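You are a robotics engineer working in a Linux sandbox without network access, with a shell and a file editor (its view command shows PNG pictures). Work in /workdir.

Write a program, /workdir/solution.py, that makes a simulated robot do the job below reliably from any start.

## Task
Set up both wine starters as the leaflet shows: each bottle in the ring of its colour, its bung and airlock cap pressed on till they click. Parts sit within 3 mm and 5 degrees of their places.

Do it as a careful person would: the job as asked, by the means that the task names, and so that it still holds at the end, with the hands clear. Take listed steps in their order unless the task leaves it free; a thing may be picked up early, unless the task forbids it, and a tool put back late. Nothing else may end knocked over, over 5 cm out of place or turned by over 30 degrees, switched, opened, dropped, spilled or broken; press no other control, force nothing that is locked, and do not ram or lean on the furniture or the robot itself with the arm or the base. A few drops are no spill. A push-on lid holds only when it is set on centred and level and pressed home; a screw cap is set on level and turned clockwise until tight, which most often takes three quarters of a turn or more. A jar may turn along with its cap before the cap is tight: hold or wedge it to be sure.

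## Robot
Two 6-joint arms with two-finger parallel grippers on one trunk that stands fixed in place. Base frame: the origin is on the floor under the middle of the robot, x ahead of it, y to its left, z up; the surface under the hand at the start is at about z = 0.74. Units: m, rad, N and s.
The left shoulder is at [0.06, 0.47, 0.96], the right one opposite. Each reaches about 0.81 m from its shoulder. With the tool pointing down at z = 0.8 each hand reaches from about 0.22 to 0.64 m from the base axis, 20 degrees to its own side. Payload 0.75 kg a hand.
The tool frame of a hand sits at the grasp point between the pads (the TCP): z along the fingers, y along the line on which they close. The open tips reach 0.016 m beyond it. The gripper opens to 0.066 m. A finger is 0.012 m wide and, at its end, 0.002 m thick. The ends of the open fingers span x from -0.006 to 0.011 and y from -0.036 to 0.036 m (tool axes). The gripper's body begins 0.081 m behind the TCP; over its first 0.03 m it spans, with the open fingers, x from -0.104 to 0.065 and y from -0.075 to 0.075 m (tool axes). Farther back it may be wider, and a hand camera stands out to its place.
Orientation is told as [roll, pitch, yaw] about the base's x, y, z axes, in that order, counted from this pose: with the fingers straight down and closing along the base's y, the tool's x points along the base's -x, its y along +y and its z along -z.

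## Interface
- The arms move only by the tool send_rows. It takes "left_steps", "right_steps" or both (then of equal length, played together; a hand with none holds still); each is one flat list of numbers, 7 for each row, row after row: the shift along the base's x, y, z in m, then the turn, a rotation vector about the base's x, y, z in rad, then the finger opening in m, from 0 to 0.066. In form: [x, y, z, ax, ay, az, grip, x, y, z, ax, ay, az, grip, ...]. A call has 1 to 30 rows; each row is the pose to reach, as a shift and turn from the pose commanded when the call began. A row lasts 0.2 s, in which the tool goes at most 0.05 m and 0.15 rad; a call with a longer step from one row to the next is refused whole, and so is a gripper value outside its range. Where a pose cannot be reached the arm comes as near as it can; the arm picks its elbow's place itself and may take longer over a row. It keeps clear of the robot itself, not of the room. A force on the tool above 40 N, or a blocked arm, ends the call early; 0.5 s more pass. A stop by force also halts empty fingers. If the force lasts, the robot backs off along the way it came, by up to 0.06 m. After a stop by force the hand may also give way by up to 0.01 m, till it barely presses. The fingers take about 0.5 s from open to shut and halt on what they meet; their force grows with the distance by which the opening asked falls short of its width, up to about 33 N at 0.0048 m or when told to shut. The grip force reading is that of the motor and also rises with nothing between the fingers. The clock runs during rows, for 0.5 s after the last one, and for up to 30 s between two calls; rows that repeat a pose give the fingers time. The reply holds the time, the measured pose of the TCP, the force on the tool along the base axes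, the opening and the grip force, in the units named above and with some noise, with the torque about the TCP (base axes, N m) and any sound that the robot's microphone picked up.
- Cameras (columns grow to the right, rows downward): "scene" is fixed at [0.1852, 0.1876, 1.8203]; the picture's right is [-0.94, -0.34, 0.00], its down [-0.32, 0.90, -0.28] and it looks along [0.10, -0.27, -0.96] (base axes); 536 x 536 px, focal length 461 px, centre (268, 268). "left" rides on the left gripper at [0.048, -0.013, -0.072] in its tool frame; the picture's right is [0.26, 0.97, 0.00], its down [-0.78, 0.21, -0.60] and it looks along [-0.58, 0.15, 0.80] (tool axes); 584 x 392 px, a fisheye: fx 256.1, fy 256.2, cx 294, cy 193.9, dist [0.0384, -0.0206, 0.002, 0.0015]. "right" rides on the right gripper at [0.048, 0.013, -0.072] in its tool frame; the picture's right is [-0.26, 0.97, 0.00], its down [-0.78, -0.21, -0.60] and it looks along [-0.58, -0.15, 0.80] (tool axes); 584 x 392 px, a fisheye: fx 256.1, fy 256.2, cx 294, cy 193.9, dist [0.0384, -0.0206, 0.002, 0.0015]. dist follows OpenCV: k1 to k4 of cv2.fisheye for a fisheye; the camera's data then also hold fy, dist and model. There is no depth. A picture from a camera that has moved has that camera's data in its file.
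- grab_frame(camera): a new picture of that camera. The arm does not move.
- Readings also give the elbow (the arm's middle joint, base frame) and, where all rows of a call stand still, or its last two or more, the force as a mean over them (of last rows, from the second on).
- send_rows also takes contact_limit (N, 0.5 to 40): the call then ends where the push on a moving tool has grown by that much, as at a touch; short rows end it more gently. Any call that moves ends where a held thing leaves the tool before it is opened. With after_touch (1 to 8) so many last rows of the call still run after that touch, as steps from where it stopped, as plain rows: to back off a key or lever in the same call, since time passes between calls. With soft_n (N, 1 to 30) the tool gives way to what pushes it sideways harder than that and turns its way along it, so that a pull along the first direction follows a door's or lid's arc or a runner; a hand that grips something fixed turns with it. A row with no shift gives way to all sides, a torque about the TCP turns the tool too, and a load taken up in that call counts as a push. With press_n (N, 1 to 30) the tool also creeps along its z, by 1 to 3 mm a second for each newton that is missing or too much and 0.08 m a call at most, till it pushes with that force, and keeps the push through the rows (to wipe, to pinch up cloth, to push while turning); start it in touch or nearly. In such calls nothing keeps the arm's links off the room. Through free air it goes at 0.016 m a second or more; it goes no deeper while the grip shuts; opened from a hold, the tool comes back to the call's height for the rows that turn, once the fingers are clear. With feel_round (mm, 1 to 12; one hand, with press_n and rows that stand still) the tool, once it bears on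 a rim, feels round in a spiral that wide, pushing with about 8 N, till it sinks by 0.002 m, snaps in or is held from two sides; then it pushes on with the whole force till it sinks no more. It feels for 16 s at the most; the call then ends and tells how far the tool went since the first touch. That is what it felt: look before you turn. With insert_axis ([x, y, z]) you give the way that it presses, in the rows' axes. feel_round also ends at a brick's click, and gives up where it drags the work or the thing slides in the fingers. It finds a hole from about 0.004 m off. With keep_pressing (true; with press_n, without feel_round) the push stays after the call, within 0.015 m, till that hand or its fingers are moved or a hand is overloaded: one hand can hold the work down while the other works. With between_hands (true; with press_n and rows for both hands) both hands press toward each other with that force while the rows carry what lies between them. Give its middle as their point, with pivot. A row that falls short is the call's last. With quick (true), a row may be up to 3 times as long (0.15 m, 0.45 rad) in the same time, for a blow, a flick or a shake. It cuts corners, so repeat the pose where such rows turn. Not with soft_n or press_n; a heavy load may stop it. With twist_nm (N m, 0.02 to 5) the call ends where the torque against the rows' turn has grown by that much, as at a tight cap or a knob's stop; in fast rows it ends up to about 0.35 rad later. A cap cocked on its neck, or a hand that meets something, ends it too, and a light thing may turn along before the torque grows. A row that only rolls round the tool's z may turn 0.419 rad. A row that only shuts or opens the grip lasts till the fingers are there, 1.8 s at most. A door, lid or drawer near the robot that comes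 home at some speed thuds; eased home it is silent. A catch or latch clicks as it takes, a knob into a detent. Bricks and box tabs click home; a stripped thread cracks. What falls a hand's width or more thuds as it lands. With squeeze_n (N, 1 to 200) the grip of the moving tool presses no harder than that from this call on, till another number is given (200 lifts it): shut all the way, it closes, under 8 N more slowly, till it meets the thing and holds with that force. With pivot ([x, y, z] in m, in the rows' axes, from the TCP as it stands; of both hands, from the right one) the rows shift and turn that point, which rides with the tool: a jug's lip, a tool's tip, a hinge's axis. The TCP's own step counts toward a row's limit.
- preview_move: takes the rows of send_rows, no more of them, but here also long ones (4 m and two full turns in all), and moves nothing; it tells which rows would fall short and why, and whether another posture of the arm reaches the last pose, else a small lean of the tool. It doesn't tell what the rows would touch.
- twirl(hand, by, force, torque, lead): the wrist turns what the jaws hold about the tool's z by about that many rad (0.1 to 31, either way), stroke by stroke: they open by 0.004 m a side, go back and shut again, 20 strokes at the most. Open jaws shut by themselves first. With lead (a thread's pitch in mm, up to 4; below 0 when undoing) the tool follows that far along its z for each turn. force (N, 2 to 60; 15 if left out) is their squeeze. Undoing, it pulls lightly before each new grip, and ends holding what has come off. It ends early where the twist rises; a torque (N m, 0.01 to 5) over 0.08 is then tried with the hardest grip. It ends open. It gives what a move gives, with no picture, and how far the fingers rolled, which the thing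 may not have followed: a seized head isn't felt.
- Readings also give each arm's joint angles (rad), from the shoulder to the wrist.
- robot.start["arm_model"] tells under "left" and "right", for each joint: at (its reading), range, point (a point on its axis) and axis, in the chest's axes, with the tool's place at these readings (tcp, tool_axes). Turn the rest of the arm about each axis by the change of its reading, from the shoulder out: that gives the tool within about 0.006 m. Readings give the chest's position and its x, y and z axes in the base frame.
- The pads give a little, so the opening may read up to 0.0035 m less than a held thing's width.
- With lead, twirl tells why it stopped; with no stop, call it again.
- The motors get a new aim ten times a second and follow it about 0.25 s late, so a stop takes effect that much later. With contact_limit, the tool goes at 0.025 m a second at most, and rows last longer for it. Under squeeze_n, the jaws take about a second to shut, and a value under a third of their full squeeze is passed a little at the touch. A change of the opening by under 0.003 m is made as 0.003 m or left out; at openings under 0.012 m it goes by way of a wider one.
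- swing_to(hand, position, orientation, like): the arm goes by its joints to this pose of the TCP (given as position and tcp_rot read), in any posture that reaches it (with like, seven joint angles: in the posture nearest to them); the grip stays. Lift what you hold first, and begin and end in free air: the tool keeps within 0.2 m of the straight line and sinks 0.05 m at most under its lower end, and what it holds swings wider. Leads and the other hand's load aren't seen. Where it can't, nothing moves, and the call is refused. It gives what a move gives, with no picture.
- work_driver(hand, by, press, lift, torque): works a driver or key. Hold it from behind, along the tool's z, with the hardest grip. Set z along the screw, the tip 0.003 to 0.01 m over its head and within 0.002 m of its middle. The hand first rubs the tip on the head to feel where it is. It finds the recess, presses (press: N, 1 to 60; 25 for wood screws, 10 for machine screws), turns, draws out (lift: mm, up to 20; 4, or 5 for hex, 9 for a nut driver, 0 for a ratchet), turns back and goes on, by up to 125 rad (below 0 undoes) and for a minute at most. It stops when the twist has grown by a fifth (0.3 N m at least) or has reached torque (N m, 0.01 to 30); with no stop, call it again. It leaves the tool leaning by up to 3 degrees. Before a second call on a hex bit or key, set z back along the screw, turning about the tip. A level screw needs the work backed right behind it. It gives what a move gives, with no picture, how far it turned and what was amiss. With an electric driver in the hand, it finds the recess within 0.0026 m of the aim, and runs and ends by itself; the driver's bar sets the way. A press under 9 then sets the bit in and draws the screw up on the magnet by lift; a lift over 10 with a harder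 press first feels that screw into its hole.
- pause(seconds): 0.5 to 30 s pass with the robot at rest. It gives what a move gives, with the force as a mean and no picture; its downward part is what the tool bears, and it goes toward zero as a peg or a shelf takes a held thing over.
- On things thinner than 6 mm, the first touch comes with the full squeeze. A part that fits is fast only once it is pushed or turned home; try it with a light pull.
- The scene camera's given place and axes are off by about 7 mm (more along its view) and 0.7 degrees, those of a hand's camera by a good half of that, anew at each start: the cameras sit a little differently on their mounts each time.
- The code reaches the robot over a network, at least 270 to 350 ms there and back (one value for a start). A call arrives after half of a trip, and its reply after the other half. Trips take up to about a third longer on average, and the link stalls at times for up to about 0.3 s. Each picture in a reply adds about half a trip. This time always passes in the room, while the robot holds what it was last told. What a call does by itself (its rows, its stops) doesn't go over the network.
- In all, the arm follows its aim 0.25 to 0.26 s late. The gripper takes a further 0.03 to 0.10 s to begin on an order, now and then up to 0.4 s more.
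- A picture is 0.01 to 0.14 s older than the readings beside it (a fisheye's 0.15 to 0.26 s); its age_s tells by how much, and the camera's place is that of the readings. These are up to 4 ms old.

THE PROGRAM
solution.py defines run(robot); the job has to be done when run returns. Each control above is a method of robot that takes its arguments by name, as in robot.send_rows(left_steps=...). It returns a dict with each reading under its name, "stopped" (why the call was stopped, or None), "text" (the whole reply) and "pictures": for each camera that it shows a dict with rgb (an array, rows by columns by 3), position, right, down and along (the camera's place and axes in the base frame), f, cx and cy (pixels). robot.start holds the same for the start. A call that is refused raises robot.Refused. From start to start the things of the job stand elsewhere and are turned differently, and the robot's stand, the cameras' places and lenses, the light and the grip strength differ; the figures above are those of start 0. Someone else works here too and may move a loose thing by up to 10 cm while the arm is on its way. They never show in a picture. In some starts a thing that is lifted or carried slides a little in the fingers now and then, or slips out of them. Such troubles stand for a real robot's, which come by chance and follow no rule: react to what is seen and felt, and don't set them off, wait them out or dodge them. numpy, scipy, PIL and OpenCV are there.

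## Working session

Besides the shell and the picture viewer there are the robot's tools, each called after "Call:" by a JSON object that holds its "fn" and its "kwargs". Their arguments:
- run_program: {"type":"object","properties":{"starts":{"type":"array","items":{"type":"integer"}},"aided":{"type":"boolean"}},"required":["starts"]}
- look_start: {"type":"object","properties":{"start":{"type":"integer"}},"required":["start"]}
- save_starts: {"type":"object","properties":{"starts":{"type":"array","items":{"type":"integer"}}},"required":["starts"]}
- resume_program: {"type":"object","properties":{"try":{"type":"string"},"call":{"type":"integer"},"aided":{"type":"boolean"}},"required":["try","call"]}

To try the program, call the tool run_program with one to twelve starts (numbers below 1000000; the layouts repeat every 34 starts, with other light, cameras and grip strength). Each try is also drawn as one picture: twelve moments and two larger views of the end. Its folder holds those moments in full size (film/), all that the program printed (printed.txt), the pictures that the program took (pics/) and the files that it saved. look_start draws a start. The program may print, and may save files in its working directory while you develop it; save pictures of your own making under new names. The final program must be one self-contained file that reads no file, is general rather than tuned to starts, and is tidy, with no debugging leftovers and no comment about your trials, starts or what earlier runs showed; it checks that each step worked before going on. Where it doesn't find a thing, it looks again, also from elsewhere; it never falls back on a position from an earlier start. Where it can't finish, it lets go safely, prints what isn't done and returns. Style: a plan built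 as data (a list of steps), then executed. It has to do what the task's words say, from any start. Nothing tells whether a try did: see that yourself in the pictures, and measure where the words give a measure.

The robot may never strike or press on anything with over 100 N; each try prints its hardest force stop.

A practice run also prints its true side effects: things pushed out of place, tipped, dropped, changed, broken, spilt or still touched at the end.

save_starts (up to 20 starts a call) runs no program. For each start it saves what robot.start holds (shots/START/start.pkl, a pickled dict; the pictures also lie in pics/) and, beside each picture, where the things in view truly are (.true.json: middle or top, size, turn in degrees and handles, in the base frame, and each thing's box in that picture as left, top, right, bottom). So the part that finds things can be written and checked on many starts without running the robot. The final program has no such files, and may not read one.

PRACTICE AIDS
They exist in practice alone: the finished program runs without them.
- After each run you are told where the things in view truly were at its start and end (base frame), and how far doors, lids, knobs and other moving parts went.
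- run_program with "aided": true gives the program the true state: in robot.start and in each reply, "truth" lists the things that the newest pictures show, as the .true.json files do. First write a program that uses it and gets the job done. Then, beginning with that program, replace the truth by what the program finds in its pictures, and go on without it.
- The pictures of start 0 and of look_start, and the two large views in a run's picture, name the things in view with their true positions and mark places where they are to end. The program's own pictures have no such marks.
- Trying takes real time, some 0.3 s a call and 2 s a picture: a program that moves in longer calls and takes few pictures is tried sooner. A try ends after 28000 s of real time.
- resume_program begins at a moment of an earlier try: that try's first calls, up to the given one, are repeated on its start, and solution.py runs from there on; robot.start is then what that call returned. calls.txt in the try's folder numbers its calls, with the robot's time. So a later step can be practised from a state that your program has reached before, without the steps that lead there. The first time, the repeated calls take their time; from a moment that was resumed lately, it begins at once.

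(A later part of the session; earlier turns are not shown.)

```bash
cd /workdir; cat src/30_sight.py src/45_world.py
```

```text
# ---------------------------------------------------------------- pictures

TABLE_COLOUR = np.array([0.27, 0.33, 0.39], np.float32)
# The mix of red, green and blue that is higher on a thing than beside it; any change for pale ones.
CHANNELS = {"red": (1.2, -1.3, 0), "purple": (1.2, -2.9, 1.5), "yellow": (0.1, 1.1, -1.2), "pale": (0, 0, 0),
            "white": (0.2, 0.2, 0.6), "dark": (-0.6, -0.3, -0.1), "plum": (1.3, -1.9, -0.1), "apple": (0.6, 0.6, -1.2)}
CLEAR_EDGE = 0.06  # contrast from which an edge counts in full


def camera_pose(picture):
    axes = np.column_stack([picture["right"], picture["down"], picture["along"]])
    return Pose(np.array(picture["position"], float), Rotation.from_matrix(axes).as_matrix())


class View:
    """A picture from a hand camera, with the camera's pose and the fingers that hide part of it."""

    def __init__(self, picture, arm):
        self.arm, self.q, self.gap = arm, arm.q.copy(), arm.gap
        self.focal = np.array([picture["f"], picture["fy"]])
        self.centre = np.array([picture["cx"], picture["cy"]])
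        self.lens = np.r_[picture["dist"][::-1], 1]
        self.rgb = cv2.GaussianBlur(np.asarray(picture["rgb"], np.float32) / 255, (0, 0), 0.7)
        self.hands = [(each, each.q.copy(), each.gap) for each in arm.robot.arms]
        self.place()

    def place(self):
        """Reckon the pose from the arm's present calibration."""
        self.pose = self.arm.pose(self.q) @ self.arm.mount
        self.fingers = [block for arm, q, gap in self.hands for block in finger_blocks(arm.pose(q), gap)]

    def project(self, points):
        local = (points - self.pose.p) @ self.pose.R
        aside = np.hypot(local[..., 0], local[..., 1]) + 1e-12
        angle = np.minimum(np.arctan2(aside, local[..., 2]), 1.3)
        scale = angle * np.polyval(self.lens, angle ** 2) / aside
        return self.centre + self.focal * local[..., :2] * scale[..., None]

    def rays(self, pixels):
        offset = (pixels - self.centre) / self.focal
        angle = bent = norm(offset)
        for _ in range(6):
            angle = bent / np.polyval(self.lens, angle ** 2)
        return np.column_stack([unit(offset) * np.sin(angle)[:, None], np.cos(angle)]) @ self.pose.R.T

    def covers(self, pixels, border=4):
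        rows = pixels[..., 1]
        return (norm(pixels - self.centre) < 278 - border) & (rows > border) & (rows < len(self.rgb) - border)

    def sees(self, points, others=()):
        seen = self.covers(self.project(points))
        for other in (*self.fingers, *others):
            seen[seen] = ~other.pierced(points[seen], self.pose.p)
        return seen

    def colours(self, pixels):
        return sample(self.rgb, pixels) * self.arm.balance


def sample(image, pixels):
    """Values of an image at a two-dimensional array of pixel positions."""
    return cv2.remap(image, pixels.astype(np.float32), None, cv2.INTER_LINEAR, borderMode=cv2.BORDER_REPLICATE)


class Outline:
    """The points of a thing's edges that a view should show, and what the picture has there."""

    def __init__(self, thing, view, others=()):
        lines = list(thing.lines(view))
        self.points, along, outward = (np.vstack([line[i] for line in lines]) for i in (1, 2, 3))
        self.mix = np.repeat([CHANNELS[line[0]] for line in lines], [len(line[1]) for line in lines], 0)
        sight = unit(self.points - view.pose.p)
        others = [other for other in others if other is not thing and in_line(other, thing, view)]
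        seen = view.sees(self.points - 0.5 * MM * sight, others) & (norm(np.cross(along, sight)) > 0.15)
        self.points, self.mix, self.thing, self.view = self.points[seen], self.mix[seen], thing, view
        self.pixels = view.project(self.points)
        self.slopes = np.stack([view.project(self.points + step) - self.pixels for step in 1e-5 * np.eye(3)], -1) / 1e-5
        self.normals = unit(np.einsum("nij,nj->ni", self.slopes, along[seen]))[:, ::-1] * [1, -1]
        self.normals *= np.sign(np.einsum("ni,nij,nj->n", self.normals, self.slopes, outward[seen]))[:, None]

    def __len__(self):
        return len(self.points)

    def contrast(self, pixels, width):
        """How strongly the colour falls off outward at pixels (trials by points)."""
        step = self.view.colours(pixels - width * self.normals) - self.view.colours(pixels + width * self.normals)
        return np.where(self.mix.any(1), (step * self.mix).sum(-1), norm(step) * 0.6)

    def edges(self, reach):
        """The way in pixels from each point to the best edge within reach, and that edge's weight."""
        steps = np.arange(-reach - 0.5, reach + 0.6, 0.5)
        contrast = self.contrast(self.pixels + steps[:, None, None] * self.normals, 1.0)
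        before, here, after = contrast[:-2], contrast[1:-1], contrast[2:]
        merit = here * (here >= before) * (here > after) * np.exp(-0.5 * (steps[1:-1, None] / reach) ** 2)
        best = merit.argmax(0), np.arange(len(self))
        before, here, after = before[best], here[best], after[best]
        ways = steps[1:-1][best[0]] + 0.25 * (before - after) / np.minimum(before - 2 * here + after, -1e-6)
        weights = np.clip(1.5 * here / CLEAR_EDGE - 0.5, 0, 1) * (merit[best] > 0)
        return np.where(weights > 0, ways, 0), weights

    def gradient(self):
        """How far each point moves along its normal for each of the six numbers of a motion."""
        shift = np.einsum("ni,nij->nj", self.normals, self.slopes)
        return np.hstack([shift, np.cross(self.points, shift)])


def outlines(things, views, others):
    every = (Outline(thing, view, others) for thing, view in itertools.product(things, views))
    return [outline for outline in every if len(outline) > 5]


def in_line(other, thing, view):
    """Whether another thing is near enough to the line of sight to hide something of a thing."""
    way = thing.middle - view.pose.p
    nearest = view.pose.p + np.clip((other.middle - view.pose.p) @ way / (way @ way), 0, 1) * way
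    return norm(nearest - other.middle) < sum(each.height / 2 + each.radius for each in (other, thing))


# ---------------------------------------------------------------- fitting outlines to pictures

def freedom(shifts, turns=(0, 0, 0), pivot=(0, 0, 0), axes=np.eye(3)):
    """Possible motions as columns of likely size: shifts along the axes and turns about them.
    A motion is a shift and a small turn, which takes a point p to p + shift + turn x p."""
    columns = [np.r_[size * axis, 0, 0, 0] for size, axis in zip(shifts, axes.T) if size]
    columns += [size * np.r_[np.cross(pivot, axis), axis] for size, axis in zip(turns, axes.T) if size]
    return np.array(columns).T


def shifting(shifts):
    """The freedom to make the shifts that are given as columns."""
    return np.pad(shifts, [(0, 3), (0, 0)])


def move(bodies, motion):
    for body in bodies:
        body.pose = Pose(body.pose.p + motion[:3] + np.cross(motion[3:], body.pose.p), turn(motion[3:]) @ body.pose.R)


def search(things, motions, views, others=(), inertia=0.0):
    """The motion that brings things near their places in the pictures, by ever finer random trials.
    With inertia they stay unless that share of their outline more is matched elsewhere."""
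    random, best = np.random.default_rng(0), np.zeros((1, motions.shape[1]))
    shown = outlines(things, views, others)
    for size, width, count in ((1.3, 3.0, 700), (0.55, 2.5, 300), (0.25, 2.0, 200), (0.12, 1.5, 150)):
        steps = size * random.uniform(0.3, 1.7, (count, 1)) * random.standard_normal((count, best.shape[1]))
        trials = np.vstack([best, best[np.arange(count) % len(best)] + steps])
        shifts, turns = np.split((trials @ motions.T)[:, None], 2, axis=2)
        score = inertia * sum(map(len, shown)) * np.exp(-4 * norm(trials) ** 2) - 0.5 * norm(trials) ** 2
        for outline in shown:
            pixels = outline.view.project(outline.points + shifts + np.cross(turns, outline.points))
            score += np.tanh(outline.contrast(pixels, width) / (2.5 * CLEAR_EDGE)).sum(1)
        best = trials[np.argsort(-score)[:8]]
    return motions @ best[0]


def fit(free, views, others=(), reaches=(4, 3, 2, 1.5, 1.5)):
    """Move groups of things or views, each within its freedom, till the outlines lie on edges."""
    things = dict.fromkeys(body for group, _ in free for body in group if body not in views)
    counts = np.cumsum([motions.shape[1] for _, motions in free])
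    state = np.zeros(counts[-1])
    for reach in reaches:
        stiffness, pull = np.eye(len(state)), -state
        for outline in outlines(things, views, others):
            ways, weights = outline.edges(reach)
            weights = weights / (1 + (2.5 * ways / reach) ** 2) / 0.8 ** 2
            slopes = outline.gradient() @ np.hstack(
                [motions * ((outline.thing in group) - (outline.view in group)) for group, motions in free])
            # Blur lets a whole outline grow or shrink a little, which says nothing of its place.
            weighted = slopes.T * weights
            weighted -= np.outer(weighted.sum(1), weights) / (weights.sum() + 1 / 0.35 ** 2)
            stiffness, pull = stiffness + weighted @ slopes, pull + weighted @ ways
        step = np.linalg.solve(stiffness, pull)
        state += step
        for (group, motions), share in zip(free, np.split(step, counts)):
            move(group, motions @ share)


def support(thing, views, others=()):
    """The share of a thing's outline that lies on edges; little where little of it is in view."""
    found = [outline.edges(1.5) for outline in outlines([thing], views, others)]
    count = sum(len(ways) for ways, _ in found)
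    return sum(weights @ (np.abs(ways) < 1.1) for ways, weights in found) / max(count, 24)


# ---------------------------------------------------------------- what stands where

@dataclass(frozen=True)
class Fitting:
    """How a part is held and seated. Heights are of its foot over the foot of the thing below."""
    count: int
    grip: float  # the height on the part at which the pads take it
    width: float  # its width there
    rim: float  # where it meets the rim of its seat
    home: float  # where it ends
    play: float  # how near to the middle it is brought before it is put in
    force: float  # the hardest push that it gets
    squeeze: float = LIGHT_GRIP  # the grip in which it is carried
    pitch: float = 35  # the best angle between the fingers and its axis, in degrees
    lower: float = 0.0  # how far down slanting fingers take it, so that their camera sees the seat
    swing: float = 4 * DEG  # by how much a single look may turn it in the grip
    clicks: bool = False
    drop: float = 0.0  # how far above home it is let go
    weight: float = 0.0
    slack: float = 3.5 * MM  # how far from home it may appear to be


BOTTLE = Fitting(1, 138 * MM, 39 * MM, 18 * MM, 0.0, 1.0 * MM, 6, squeeze=FULL_GRIP, pitch=18, weight=4.8, slack=5 * MM)
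FITTINGS = {
    "plum bottle": BOTTLE,
    "apple bottle": BOTTLE,
    "bung": Fitting(2, 26 * MM, 36 * MM, 158 * MM, 142 * MM, 0.8 * MM, 34, clicks=True),
    "airlock": Fitting(2, 56 * MM, 34 * MM, 29 * MM, 5 * MM, 0.7 * MM, 6, pitch=30, lower=13 * MM),
    "bell": Fitting(2, 27 * MM, 22 * MM, 78 * MM, 35 * MM, 0.5 * MM, 0, swing=0.4 * DEG, drop=27 * MM),
    "cap": Fitting(2, 10 * MM, 43 * MM, 78 * MM, 69 * MM, 0.6 * MM, 34, squeeze=FULL_GRIP, clicks=True),
}
BORES = {"bell": 8.4, "cap": 17.8}  # the radius of the open end, in millimetres
PLATFORM = Block(Pose(np.array([-0.13, 0, 0])), box_faces(0.6, 1.3, 0.85))


def home_pose(name, seat):
    return seat.pose @ Pose(FITTINGS[name].home * UP)


def top_of(stack):
    """The thing in a stack that takes the next part."""
    return next(thing for thing in reversed(stack) if thing.name != "bell")


def next_for(stack):
    """The name of the part that a stack needs next, or None."""
    bottle = next(name for name, colour in BANDS.items() if stack[0].name.startswith(colour))
    return (bottle, "bung", "airlock", "bell", "cap", None)[len(stack) - 1]


def at_home(part, seat):
    proper = Thing(part.name, home_pose(part.name, seat))
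    near = norm(part.middle - proper.middle) < FITTINGS[part.name].slack
    return near and angle_between(part.pose.axis, proper.pose.axis) < 4 * DEG


def entered(part, stack):
    """Whether a part is the one that a stack needs and has its foot in the seat."""
    foot = top_of(stack).pose.inverse() @ part.pose.p
    return part.name == next_for(stack) and norm(level(foot)) < 5 * MM and foot[2] < FITTINGS[part.name].rim - 2 * MM


def colours_round(thing, view, radii, heights, angles):
    """The colours at points of a thing, given in millimetres, by radius, height and angle."""
    radius, height, angle = grid(radii, heights, angles).T
    points = thing.pose @ (MM * np.column_stack([radius * np.cos(angle), radius * np.sin(angle), height]))
    return view.colours(view.project(points)[None]).reshape(len(radii), len(heights), len(angles), 3)


def bell_shows(airlock, view):
    """Whether a view from above has the top of a bell round the tube. That is about as light as the
    rim and of one colour, while the floor of an empty airlock is darker and reddish in patches."""
    bell, angles = Thing("bell", home_pose("bell", airlock)), np.arange(36) * 10 * DEG
    red, green, blue = colours_round(bell, view, (2, 4, 6, 7, 8), [bell.height / MM], angles).T
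    rim = colours_round(airlock, view, [16], [airlock.height / MM], angles)[..., 1]
    redness = (red - green) / (red + green + blue)
    return np.median(green) / np.median(rim) - 20 * np.abs(redness - np.median(redness)).mean() > 0.65


def wrong_way_round(part, view):
    """Whether a bell or a cap, whose outline is alike at both ends, is end for end to its pose.
    The open end has a dark inside, and the side has a groove near the closed end."""
    if part.name not in BORES:
        return False
    bore, height = BORES[part.name], part.height / MM
    eye = unit(part.pose.inverse() @ view.pose.p - part.height / 2 * UP)
    near_side, far_side = bearing(eye) + np.arange(-40, 41, 5) * DEG, bearing(eye) + np.arange(70, 291, 10) * DEG

    def groove(heights):
        light = colours_round(part, view, [part.radius / MM], heights, near_side)[0].mean((1, 2))
        return np.max(np.minimum(light[:-8], light[8:]) - light[4:-4])

    *inside, rim = colours_round(part, view, (bore - 1.6, bore - 4, bore + 1.3), [height * (eye[2] > 0)], far_side).sum(-1)
    hollow = max(0.86 - np.median(np.min(inside, axis=0) / rim), -0.04) * (abs(eye[2]) > 0.25)
    from_end = np.arange(0.5, 6, 0.3)
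    return groove(from_end) - groove(height - from_end) + 0.7 * hollow * np.sign(eye[2]) > 0


def on_seat(thing, spread, tilt):
    """The freedom of a thing in a ring or on another part."""
    return freedom([spread] * 3, [tilt, tilt, 0], thing.middle)


class World:
    """The loose parts, the obstacles, and each ring with the parts that are seated on it."""

    def __init__(self):
        self.stacks = {colour: [] for colour in BANDS.values()}
        self.loose, self.board, self.furniture, self.bare = [], None, [], None

    @property
    def things(self):
        return [thing for stack in self.stacks.values() for thing in stack] + self.loose

    def obstacles(self, *excepted):
        everything = (*self.things, PLATFORM, self.board, *self.furniture)
        return [each for each in everything if each is not None and each not in excepted]

    def missing(self, name):
        return FITTINGS[name].count - sum(thing.name == name for thing in self.things)

    def take_stock(self, views):
        """Find everything anew. What was seated stays so while it is seen in its place."""
        table, fresh = TableMap(views), World()
        fresh.furniture, fresh.bare = find_furniture(table), over_disc(table.layer("table", 0), 0.04)
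        rings = [ring for colour in self.stacks for ring in fresh.find(colour + " ring", 1, table, views, 0.55)]
        if len(rings) < 2 or abs(norm(rings[0].pose.p - rings[1].pose.p) - 0.14) > 0.012:
            raise Trouble("the board is not to be seen")
        first, second = (ring.pose.p for ring in rings)
        board = Pose(np.r_[(first + second)[:2] / 2, TABLE], about_z(bearing(second - first)))
        fresh.board = Block(board, box_faces(0.27, 0.12, BOARD_TOP - TABLE))
        for ring, (colour, stack) in zip(rings, self.stacks.items()):
            fresh.stacks[colour] = standing(ring, len(stack), views)
        for name in FITTINGS:
            fresh.loose += fresh.find(name, fresh.missing(name), table, views)
        for stack in fresh.stacks.values():
            fresh.look_on_top(stack, views)
        return fresh

    def find(self, name, count, table, views, least=1):
        """Up to so many things of a name, those that show best."""
        found = []
        for poses in candidates(name, table) if count else ():
            place = level(Thing(name, poses[0]).middle) + TABLE * UP
            on_board = self.board is None or self.board.distance(place + 7 * MM * UP) < 0
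            rise = on_board * (BOARD_TOP - TABLE) * UP
            place, poses = place + rise, [pose.shifted(rise) for pose in poses]
            near = nearest_views(place, views, self.furniture)
            certain = [thing for shown, thing in found if shown > CERTAIN]
            free = all(other.distance(place + [3 * MM * UP, 30 * MM * UP]).min() > 6 * MM
                       for other in (*self.things, *self.furniture, *certain))
            if len(certain) < count and free and len(near) > 1:
                shown, thing = identify(name, poses, lambda thing: on_table(thing, 5 * MM), near, self.things)
                rivals = [pair for pair in found if norm(pair[1].middle - thing.middle) < 2 * thing.radius]
                if shown > max([least, *(other for other, _ in rivals)]):
                    found = [pair for pair in found if pair not in rivals] + [(shown, thing)]
        return [thing for _, thing in sorted(found, key=lambda pair: -pair[0])[:count]]

    def look_on_top(self, stack, views):
        """Look for a missing part on the stack that needs it, where it may have come to rest."""
        name, seat = next_for(stack), top_of(stack)
        if name and self.missing(name):
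            fitting = FITTINGS[name]
            poses = [seat.pose @ Pose(height * UP) for height in (fitting.home + fitting.drop, fitting.rim)]
            near = nearest_views(poses[0].p, views, count=7)
            shown, part = identify(name, poses, lambda part: on_seat(part, 3 * MM, 4 * DEG), near, self.things)
            if shown > 1:
                self.loose.append(part)

    def free_places(self):
        """Places on the bare table with room round them."""
        places = grid(MAP_X[::10], MAP_Y[::10], [TABLE])
        free = (self.bare[::10, ::10].ravel() > 0.6) & (np.abs(places[:, 0] - 0.42) < 0.19)
        for other in self.obstacles():
            free &= other.distance(places + 0.01 * UP) > 0.055
        return places[free]


def standing(ring, length, views):
    """The stack of a length on a ring, less those parts at its top that the views do not show."""
    stack = [ring]
    while len(stack) < length:
        stack.append(Thing(next_for(stack), home_pose(next_for(stack), top_of(stack))))
    column, top = stack[1:], top_of(stack)
    if column:
        near, motions = nearest_views(top.middle, views, count=7), on_seat(column[0], 2 * MM, 0.4 * DEG)
        move(column, search(column, motions, near, stack))
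        fit([(column, motions)], near, stack)
        if showing(top, near, stack) < 0.6:
            return standing(ring, stack.index(top), views)
    return stack
```

```bash
cd /workdir; cat src/60_skills.py
```

```text
# ---------------------------------------------------------------- seating a part

HARDEST = 35  # the force reading at which pressing ends
GENTLY = 6  # the rows for a step that may end in a touch; a jolt would shift the bell


def in_hand(tool, swing=4 * DEG):
    """The freedom of a part between the pads: it may slide along them and swing about the grip."""
    return freedom([2.5 * MM, 0.7 * MM, 2.5 * MM], [1 * DEG, swing, 1 * DEG], tool @ PAD, tool.R)


def carrying(arm, planned, target):
    """The pose near a planned one in which the tool has its part at a target."""
    part = planned @ arm.held.pose
    return Pose(target.p, turn_onto(part.axis, target.axis) @ part.R) @ arm.held.pose.inverse()


class Lowering:
    """A hand lowers its part to a target on the table."""

    def __init__(self, hold, target):
        self.arm, self.planned, self.target = hold.arm, hold.tool, target
        self.robot, self.name = self.arm.robot, self.arm.held.name
        self.fitting, self.clicks = FITTINGS[self.name], self.robot.clicks

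    @property
    def foot(self):
        return self.arm.held.pose.p

    def position(self):
        """Where the part's foot is, counted from its target."""
        return self.arm.pose() @ self.foot - self.target.p

    def goal(self, height):
        """The tool pose that has the part's foot at a height."""
        return carrying(self.arm, self.planned, self.target.shifted(height * UP))

    def press(self, end, limit):
        """Go down toward a height, pushing harder at each stall, till a click or a limit of force."""
        arm, bias = self.arm, self.arm.bias
        force, height = 0, self.position()[2]
        while force <= limit and self.robot.clicks == self.clicks and norm(arm.force) < HARDEST:
            arm.payload = self.fitting.weight - force
            arm.step(self.goal(max(height - 4 * MM, end)), self.foot, GENTLY)
            force += 3 * (self.position()[2] > height - 1 * MM)
            height = min(height, self.position()[2])
        arm.bias = bias


class Seating(Lowering):
    """One hand puts its part on a seat while the other hand's camera watches from the side."""

    def __init__(self, hold, stack, world):
        super().__init__(hold, None)
        self.seat, self.world = top_of(stack), world
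        self.column = stack[1:] or stack[:1]  # the things that stand as one under the part
        self.doubt = np.eye(3) * (5 * MM) ** 2  # the covariance of the seat's place, counted from the hand
        self.offset = Pose(np.zeros(3))  # what the watching camera's reckoned pose is off by

    def position(self):
        """Where the part's foot is in the frame of the seat."""
        return self.seat.pose.inverse() @ (self.arm.pose() @ self.foot)

    def goal(self, height):
        return carrying(self.arm, self.planned, self.seat.pose @ Pose(height * UP))

    def across(self, view):
        """Two directions across a view's line of sight to the seat."""
        return turn_onto(UP, self.seat.pose @ (self.seat.height * UP) - view.pose.p)[:, :2]

    def crosswise(self, view):
        """Those shifts of the seat that a view can tell, and the doubt that it leaves."""
        across = self.across(view)
        shifts = self.doubt @ across @ np.linalg.inv(np.linalg.cholesky(across.T @ self.doubt @ across)).T
        return shifting(shifts), self.doubt - shifts @ shifts.T + np.eye(3) * (1.2 * MM) ** 2

    def sight_column(self, view, others):
        """Move the column to where a view shows it, if it does so."""
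        shifts, doubt = self.crosswise(view)
        shift = search(self.column, shifts, [view], others)
        move(self.column, shift)
        if max(showing(thing, [view], others) for thing in self.column) > 0.8:
            self.doubt = doubt
        else:
            move(self.column, -shift)

    def measure(self, spread, looseness=1.0):
        """Fit the part, the column and the watching camera, which may be off by a spread,
        to a picture from each hand. The looseness is the part's share of its freedom in the grip."""
        views = own, side = self.robot.look(self.arm, self.robot.other(self.arm))
        tool, seat, column, reckoned = self.arm.pose(), self.seat, self.column, side.pose
        side.pose = reckoned @ self.offset
        part, loose = self.arm.carried, looseness * in_hand(tool)
        others = [*self.world.things, part]
        move([part], search([part], loose, [own], inertia=0.12))
        self.sight_column(own, others)
        move([side], -search(column, freedom([1.3 * spread] * 3), [side], others))
        shifts, self.doubt = self.crosswise(side)
        move([side, *column], -search([part], shifts, [side], others))
        sway = [shifting(1.5 * MM * self.across(view)) for view in views if outlines(column, [view], others)]
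        fit([([part], 0.4 * loose), (column, np.hstack([*sway, on_seat(seat, 0, 0.4 * DEG)])),
             ([side], freedom([spread] * 3, [0.3 * DEG] * 3, part.middle))], views, others)
        shown = showing(part, views, others), showing(part, [side], others) / looseness, showing(seat, [side], others)
        if min(shown) < 0.5:
            raise Miss(f"the {self.name} and the {seat.name} do not show as they should")
        self.offset, self.arm.held.pose = reckoned.inverse() @ side.pose, tool.inverse() @ part.pose

    def enter(self):
        """Bring the foot past the rim; where it lands on the rim, lift it and aim again."""
        arm, rim, play = self.arm, self.fitting.rim, self.fitting.play
        self.measure(5 * MM)
        arm.glide(self.goal(rim + 13 * MM), 0.25)
        self.measure(2 * MM)
        for _ in range(3):
            arm.settle(self.goal(rim + 4 * MM), self.foot, 1.5 * play)
            self.measure(1.5 * MM)
            arm.settle(self.goal(rim + 3 * MM), self.foot, play)
            bias = arm.bias
            if self.sink():
                return
            arm.bias = bias
            arm.glide(self.goal(rim + 7 * MM), 0.2)
        raise Miss(f"the {self.name} does not go into the {self.seat.name}")

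    def sink(self):
        """Go down in small steps and tell whether the foot got past the rim without stalling on it."""
        rim, stalls = self.fitting.rim, 0
        for _ in range(8):
            height = self.position()[2]
            if height < rim - 3 * MM or stalls == 3:
                break
            self.arm.step(self.goal(min(height, rim + 3 * MM) - 3.5 * MM), self.foot, GENTLY)
            stalls += height - 0.8 * MM < self.position()[2] < rim + 1.5 * MM
        return self.position()[2] < rim - 3 * MM

    def release(self):
        """The tool pose from which a part is dropped, with the fingertips just over the rim.
        Slanting fingers let it fall a little ahead of them, so they stay back by as much."""
        fitting, gripped = self.fitting, (self.arm.held.pose.inverse() @ PAD)[2]
        tool = self.goal(fitting.home + fitting.drop + fitting.grip - gripped)
        return tool.shifted(0.8 * MM * unit(level(tool.R[:, 0])))

    def finish(self):
        """Press the part home, or bring its top over the middle of the place that it drops onto."""
        fitting, held = self.fitting, self.arm.held
        if fitting.drop:
            self.arm.glide(self.release().shifted(3 * MM * UP), 0.15)
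            self.measure(1 * MM, 0.2)
            self.arm.settle(self.release(), held.pose @ (held.height * UP), fitting.play, 12)
        else:
            if fitting.clicks:
                self.arm.grip(0)
            self.press(fitting.home, fitting.force)

    def retreat(self):
        """Lift the part clear of the seat again."""
        arm, fitting = self.arm, self.fitting
        arm.payload = fitting.weight
        arm.glide(arm.pose().shifted(max(fitting.home + fitting.drop + LIFT - self.position()[2], 0) * UP), 0.25)

    def inspect(self, part):
        """Whether a part that was let go shows at home on its seat."""
        views = own, side = self.robot.look(self.arm, self.robot.other(self.arm))
        side.pose, part.pose = side.pose @ self.offset, home_pose(self.name, self.seat)
        others, shifts = self.world.things, freedom([2 * MM] * 3)
        for view in views:
            move([view], -search([*self.column, part], shifts, [view], others))
        fit([([part], on_seat(part, 1.5 * MM, 2 * DEG)), (self.column, on_seat(self.seat, 1.5 * MM, 0.4 * DEG)),
             ([own], freedom([2 * MM] * 3, [0.3 * DEG] * 3, part.middle))], views, others)
        return showing(part, views, others) > 0.6 and at_home(part, self.seat)


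# ---------------------------------------------------------------- skills

# Stations of the left hand as x, y, z, twist and pitch; those of the right hand are mirrored.
PARK = (0.26, 0.47, 1.1, 0, 0)
TOUR = ((0.22, 0.31, 1.06, 1.0, -0.12), (0.20, -0.05, 1.06, 0.95, 0.22), (0.37, 0.24, 1.06, 0.6, 0.08),
        (0.45, 0.20, 1.06, 1.05, -0.28), (0.48, 0.19, 1.06, -0.26, 0.02), (0.41, 0.28, 1.06, -0.8, -0.38),
        (0.49, 0.40, 1.06, -1.2, -0.37))
AWKWARD = 3.5  # the cost from which a part is rather set down and taken anew


def station(arm, x, y, z, twist, pitch):
    side = np.sign(arm.shoulder[1])
    place = np.array([x, side * y, z])
    return arm.solve(Pose(place, tool_axes(arm.heading(place) + side * twist, pitch)))


class Worker:
    """The robot's skills. Each checks its outcome and raises Trouble if that is amiss."""

    def __init__(self, controls):
        self.robot, self.world = Robot(controls), World()
        self.arms, self.random = self.robot.arms, np.random.default_rng(0)
        self.variety = 0.0  # how much looks and holds differ from the usual ones, up to 1

    def whim(self):
        return self.variety * self.random.uniform(0, 1.5)

    def travel(self, arm, goal):
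        if goal is None:
            raise Trouble(f"the {arm.side} arm does not reach")
        if np.abs(goal - arm.q).max() > 0.03:
            for leg in route(arm, goal, [*self.world.obstacles(), Limb(self.robot.other(arm))]):
                arm.follow(leg, 0.6 if arm.held else 1.0)

    def park(self, arm):
        self.travel(arm, station(arm, *PARK))

    def rise(self):
        """Lift both hands from any posture by the shoulder, then swing them aside."""
        for arm in self.arms:
            path = [arm.q]
            while arm.pose(path[-1]).p[2] < 1.06 and len(path) < 90:
                path.append(path[-1] + [0, -0.02, 0, 0, 0.02 * (path[-1][4] < 2), 0])
            arm.follow(path)
        for arm in sorted(self.arms, key=lambda arm: norm(arm.pose().p - arm.pose(station(arm, *PARK)).p)):
            arm.swing(station(arm, *PARK))

    def withdraw(self):
        """Empty both hands safely and take them clear of the table."""
        for arm in sorted(self.arms, key=lambda arm: arm.held is not None):
            arm.payload = arm.held and FITTINGS[arm.held.name].weight or 0.0
            if arm.held:
                self.put_away(arm)
            elif clearances(arm, [arm.q], arm.gap, self.world.things)[0] < ROOM:
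                self.back_off(arm)
            try:
                self.park(arm)
            except Trouble:
                if not any(each.held for each in self.arms):
                    self.rise()

    def tour(self, variety):
        """Pictures of the table from both hands, from stations that vary by so much."""
        views = []
        for arm in self.arms:
            arm.grip(OPEN)
            for values in (*TOUR, PARK):
                change = variety * self.random.uniform(-1, 1, 5) * [0.03, 0.04, 0, 0.3, 0.1] * (values != PARK)
                q = station(arm, *(values + change))
                if q is not None:
                    arm.follow(np.linspace(arm.q, q, 20)[1:])
                    views += self.robot.look(arm)
        return views

    def survey(self):
        """Take stock with empty hands; look again from elsewhere if something is missing."""
        first = self.world.board is None
        self.rise() if first else self.withdraw()
        views = self.tour(self.variety)
        if first:
            calibrate(self.arms, views)
        world = self.world.take_stock(views)
        if any(map(world.missing, FITTINGS)):
            world = self.world.take_stock(views + self.tour(1))
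        self.world = world

    def find_again(self, arm, part, spread):
        """Correct the pose of a loose part by a look from close by; returns that view."""
        views, motions = self.robot.look(arm), np.hstack([on_table(part, spread), freedom([0, 0, spread / 2])])
        if locate(part, motions, views, self.world.things) < 0.75:
            raise Trouble(f"the {part.name} is not where it was")
        return views[0]

    def grips(self, arm):
        return abs(arm.gap - FITTINGS[arm.held.name].width) < 6 * MM

    def finds_in_hand(self, arm):
        """Whether the part shows in the hand. Notes how it sits there, for it may have slid or swung."""
        name, views = arm.held.name, self.robot.look(arm)
        if not self.grips(arm):
            return False
        tool = arm.pose()
        usual, room = tool @ arm.held.pose, Thing(name, None).height - (arm.held.pose.inverse() @ PAD)[2]
        others = [usual.shifted(-slide * usual.axis).turned(turn(swing * tool.R[:, 1]), tool @ PAD)
                  for swing in (0, 15 * DEG, -15 * DEG) for slide in np.arange(0, room + 5 * MM, 8 * MM)]
        shown, part = identify(name, [usual], lambda _: in_hand(tool, FITTINGS[name].swing), views, ())
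        if shown < 1.1:
            better, moved = identify(name, others, lambda _: 2.5 * in_hand(tool), views, ())
            shown, part = (better, moved) if better > shown + 0.2 or shown < 0.8 else (shown, part)
        if shown > 0.8:
            arm.held.pose = tool.inverse() @ part.pose
        return shown > 0.8

    def check_hold(self, arm):
        if not self.finds_in_hand(arm):
            raise Trouble(f"the {arm.held.name} is not in the hand as it should be")

    def reach_for(self, hold, part):
        """Bring the open hand before a part and tell whether that lies the way round it was thought to."""
        arm = hold.arm
        self.park(self.robot.other(arm))
        self.travel(arm, arm.solve(backed(hold.tool)))
        arm.grip(hold.opening)
        grasp = part.pose.inverse() @ hold.tool
        self.find_again(arm, part, 6 * MM)
        arm.glide(backed(part.pose @ grasp, BACK_OFF / 2), 0.3)
        if wrong_way_round(part, self.find_again(arm, part, 3 * MM)):
            part.pose = part.end_for_end()
            self.back_off(arm)
            return False
        hold.tool = part.pose @ grasp
        return True

    def grasp(self, hold, part, squeeze):
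        """Close in on the part before the hand, look once more and take hold of it."""
        arm, grasp = hold.arm, part.pose.inverse() @ hold.tool
        arm.glide(backed(hold.tool, 4 * MM), 0.3)
        self.find_again(arm, part, 2 * MM)
        arm.settle(part.pose @ grasp, PAD, FITTINGS[part.name].play)
        for force in sorted({LIGHT_GRIP, squeeze}):
            arm.grip(0, force)
        held = arm.pose().inverse() @ part.pose
        arm.held = Thing(part.name, held.shifted([0, -(held @ ((grasp @ PAD)[2] * UP))[1], 0]))
        self.world.loose.remove(part)
        self.check_hold(arm)

    def pick(self, hold, part):
        arm, fitting = hold.arm, FITTINGS[part.name]
        self.grasp(hold, part, fitting.squeeze)
        arm.payload, self.robot.clicks = fitting.weight, 0
        arm.glide(arm.pose().shifted(LIFT * UP), 0.25)
        self.check_hold(arm)

    def stand_up(self, hold, bottle):
        """Raise a lying bottle by its neck in a light grip, so that it swings upright, and set it down."""
        arm, fitting = hold.arm, FITTINGS[bottle.name]
        self.grasp(hold, bottle, 16)
        path = raised(arm, arm.q, TABLE + fitting.grip + LIFT)
        if path is None:
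            raise Trouble(f"the {bottle.name} cannot be raised")
        arm.payload = fitting.weight
        arm.follow(path, 0.25)
        arm.grip(0, fitting.squeeze)
        tool = arm.pose()
        lying, hinge = tool @ arm.held.pose, tool.R[:, 1]
        hanging = unit(UP - hinge[2] * hinge) + 0.15 * lying.axis
        arm.held.pose = tool.inverse() @ lying.turned(turn_onto(lying.axis, hanging), tool @ PAD)
        self.put_away(arm)

    def back_off(self, arm):
        """Draw the hand back along its fingers, as far as the arm allows."""
        paths = (arm.line(arm.pose(), backed(arm.pose(), share * BACK_OFF)) for share in (1, 0.6, 0.3))
        arm.follow(next(filter(None, paths), [arm.q]), 0.3)

    def let_go(self, arm):
        """Open the hand and draw it back; returns the part where it was left."""
        part = arm.carried
        if arm.payload:
            arm.bear(0)
        arm.held = None
        self.world.loose.append(part)
        arm.grip(opening_for(part.name))
        self.back_off(arm)
        return part

    def set_down(self, hold, target):
        """Lower the held part till the table bears it, and let go."""
        arm, lowering = hold.arm, Lowering(hold, target)
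        self.travel(arm, arm.solve(lowering.goal(LIFT)))
        arm.glide(lowering.goal(7 * MM), 0.25)
        arm.settle(lowering.goal(4 * MM), lowering.foot, 1 * MM)
        lowering.press(-4 * MM, 0 if not lowering.fitting.weight else 3)
        self.let_go(arm)

    def put_away(self, arm):
        """Empty a hand: let go of what is borne already, set anything else down on a free place."""
        self.finds_in_hand(arm)
        part = arm.carried
        borne = (part.pose @ part.surface)[:, 2].min() < TABLE + 8 * MM
        if borne or not self.grips(arm) or any(entered(part, stack) for stack in self.world.stacks.values()):
            self.let_go(arm)
            return
        handy = arm.shoulder + 0.45 * unit(level(part.pose.p - arm.shoulder))
        places = sorted(self.world.free_places(), key=lambda place: norm(place - handy) + 0.1 * self.whim())
        for target in itertools.chain(map(Pose, places), *(resting_poses(part.name, place) for place in places[:60])):
            hold = best_hold(arm, part.name, target, arm.held.pose.inverse(), self.world.obstacles(), self.whim)
            if hold:
                self.set_down(hold, target)
                return
        raise Trouble(f"there is no place for the {part.name}")

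    def watch(self, hold, seat, tried=()):
        """Bring the free hand to where it sees the top of a seat across the other hand's view.
        Returns its line of sight, which differs from those tried before."""
        arm, helper, furniture = hold.arm, self.robot.other(hold.arm), self.world.furniture
        point = seat.pose @ ((seat.height + (30 if arm.held.name in BANDS else 5) * MM) * UP)
        tools = (hold.tool, hold.tool.shifted(LIFT * UP), backed(hold.tool))
        busy = Limb(arm, arm.q, *(q for q in map(arm.solve, tools) if q is not None))
        hiding = [thing for thing in self.world.things if norm(level(thing.pose.p - point)) > 0.02]
        looks = looks_across(helper, point, point - (hold.tool @ arm.mount).p, furniture, tried)
        self.travel(helper, outlook(helper, point, looks, [*self.world.obstacles(), busy], hiding + furniture, self.whim))
        return point - (helper.pose() @ helper.mount).p

    def peek(self, airlock):
        """Look down into an airlock and tell whether a bell hides its red floor."""
        mouth = airlock.pose @ (airlock.height * UP)
        arm, seen = min(self.arms, key=lambda arm: norm(arm.shoulder - mouth)), replace(airlock)
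        self.park(self.robot.other(arm))
        self.travel(arm, outlook(arm, mouth, looks_down(arm, mouth), self.world.obstacles(), (), self.whim))
        arm.grip(OPEN)
        view, = self.robot.look(arm)
        if locate(seen, freedom([3 * MM] * 3), [view], ()) < 0.8:
            raise Trouble("the airlock does not show from above")
        return bell_shows(seen, view)

    def seat(self, arm, stack, tried=()):
        """Put the held part on top of a stack; after a miss, try again and watch from elsewhere."""
        name, seat = arm.held.name, top_of(stack)
        target = home_pose(name, seat).shifted(FITTINGS[name].drop * UP)
        obstacles = self.world.obstacles(*stack[-2:])
        hold = best_hold(arm, name, target, arm.held.pose.inverse(), obstacles, self.whim, 0.4)
        if hold is None:
            raise Trouble(f"the {name} cannot be seated as it is held")
        self.travel(arm, arm.solve(hold.tool.shifted(LIFT * UP)))
        sight = self.watch(hold, seat, tried)
        self.check_hold(arm)
        seating = Seating(hold, stack, self.world)
        try:
            seating.enter()
            seating.finish()
            pressed = FITTINGS[name].force and not self.robot.clicks
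            if pressed and not (self.finds_in_hand(arm) and entered(arm.carried, stack)):
                raise Miss(f"the {name} has moved in the hand and not gone in")
        except Miss:
            seating.retreat()
            if len(tried) == 2:
                raise
            self.seat(arm, stack, (*tried, sight))
        else:
            self.conclude(seating, stack)

    def reseat(self, part, stack):
        """Take a part that rests in its seat once more and press it home."""
        obstacles = self.world.obstacles(part, *stack[-2:])
        choice = best_move(self.arms, part, part.pose, (obstacles, obstacles), True, self.whim)
        if choice is None:
            raise Trouble(f"the {part.name} cannot be reached")
        if self.reach_for(choice.pick, part):
            self.grasp(choice.pick, part, FITTINGS[part.name].squeeze)
            self.watch(choice.pick, top_of(stack))
            seating = Seating(choice.pick, stack, self.world)
            seating.measure(3 * MM)
            seating.finish()
            self.conclude(seating, stack)

    def conclude(self, seating, stack):
        """Let go of a part in its seat and check that it stays at home."""
        part, seat = self.let_go(seating.arm), seating.seat
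        if not (self.peek(seat) if part.name == "bell" else seating.inspect(part)):
            raise Trouble(f"the {part.name} does not sit right on the {seat.name}")
        if not self.is_fast(part):
            raise Trouble(f"the {part.name} has not clicked")
        self.accept(part, stack)
        self.park(self.robot.other(seating.arm))

    def is_fast(self, part):
        """Whether a click was heard since a part was picked up, if it is one that needs it."""
        return self.robot.clicks > 0 or not FITTINGS[part.name].clicks

    def accept(self, part, stack):
        part.pose, self.robot.clicks = home_pose(part.name, top_of(stack)), 0
        self.world.loose = [thing for thing in self.world.loose if thing is not part]
        stack.append(part)

    def choose(self, name, stack):
        """The move that takes a loose part to a stack or, failing a good one, nearer to it."""
        target = home_pose(name, top_of(stack)).shifted(FITTINGS[name].drop * UP)
        side = np.sign(2 * stack[0].pose.p[1] - sum(each[0].pose.p[1] for each in self.world.stacks.values()))
        parts = sorted((part for part in self.world.loose if part.name == name), key=lambda part: -side * part.pose.p[1])
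        options = []
        for rank, part in enumerate(parts):
            obstacles = self.world.obstacles(part), self.world.obstacles(part, *stack[-2:])
            fallen = name in BANDS and part.lies
            direct = best_move(self.arms, part, None if fallen else target, obstacles, not fallen, self.whim)
            options += [(direct.cost + 2 * rank, direct)] if direct else []
            if fallen or min((cost for cost, _ in options), default=np.inf) < AWKWARD:
                break
            options += [(cost + 2 * rank, first) for cost, first in itertools.islice(self.relays(part, target, obstacles), 10)]
        if not options:
            raise Trouble(f"no {name} is in sight and in reach")
        return min(options, key=lambda option: option[0])[1]

    def relays(self, part, target, obstacles):
        """Moves that set a part down where it can be taken on to a target, with the cost of both.
        It is set upright if one grip can do that, and else laid on its side."""
        def remoteness(place):
            return max(norm(place - arm.shoulder) for arm in self.arms)

        places = sorted(self.world.free_places(), key=remoteness)[:24]
        upright = [Pose(place) for place in places if part.pose.axis[2] > -0.5]
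        lying = [pose for place in places for pose in resting_poses(part.name, place, 45 * DEG)[2:] if part.pose.axis[2] < 0.85]
        for pose in upright + lying:
            first = best_move(self.arms, part, pose, obstacles[:1] * 2, False, self.whim)
            second = first and best_move(self.arms, Thing(part.name, pose), target, obstacles, True, self.whim)
            if second:
                yield first.cost + second.cost + AWKWARD, first

    def carry_out(self, move, stack):
        if move.target is None:
            self.stand_up(move.pick, move.part)
            return
        self.pick(move.pick, move.part)
        if move.seats:
            self.seat(move.pick.arm, stack)
        else:
            self.set_down(move.place, move.target)

    def advance(self, name, stack):
        """Do the next thing that brings a part of that name onto a stack."""
        part = next((part for part in self.world.loose if entered(part, stack)), None)
        if name == "bell" and self.variety and self.peek(top_of(stack)):
            part = part or Thing(name, home_pose(name, top_of(stack)))
        if part and at_home(part, top_of(stack)) and self.is_fast(part):
            self.accept(part, stack)
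        elif part:
            self.reseat(part, stack)
        else:
            choice = self.choose(name, stack)
            if self.reach_for(choice.pick, choice.part):
                self.carry_out(choice, stack)
```

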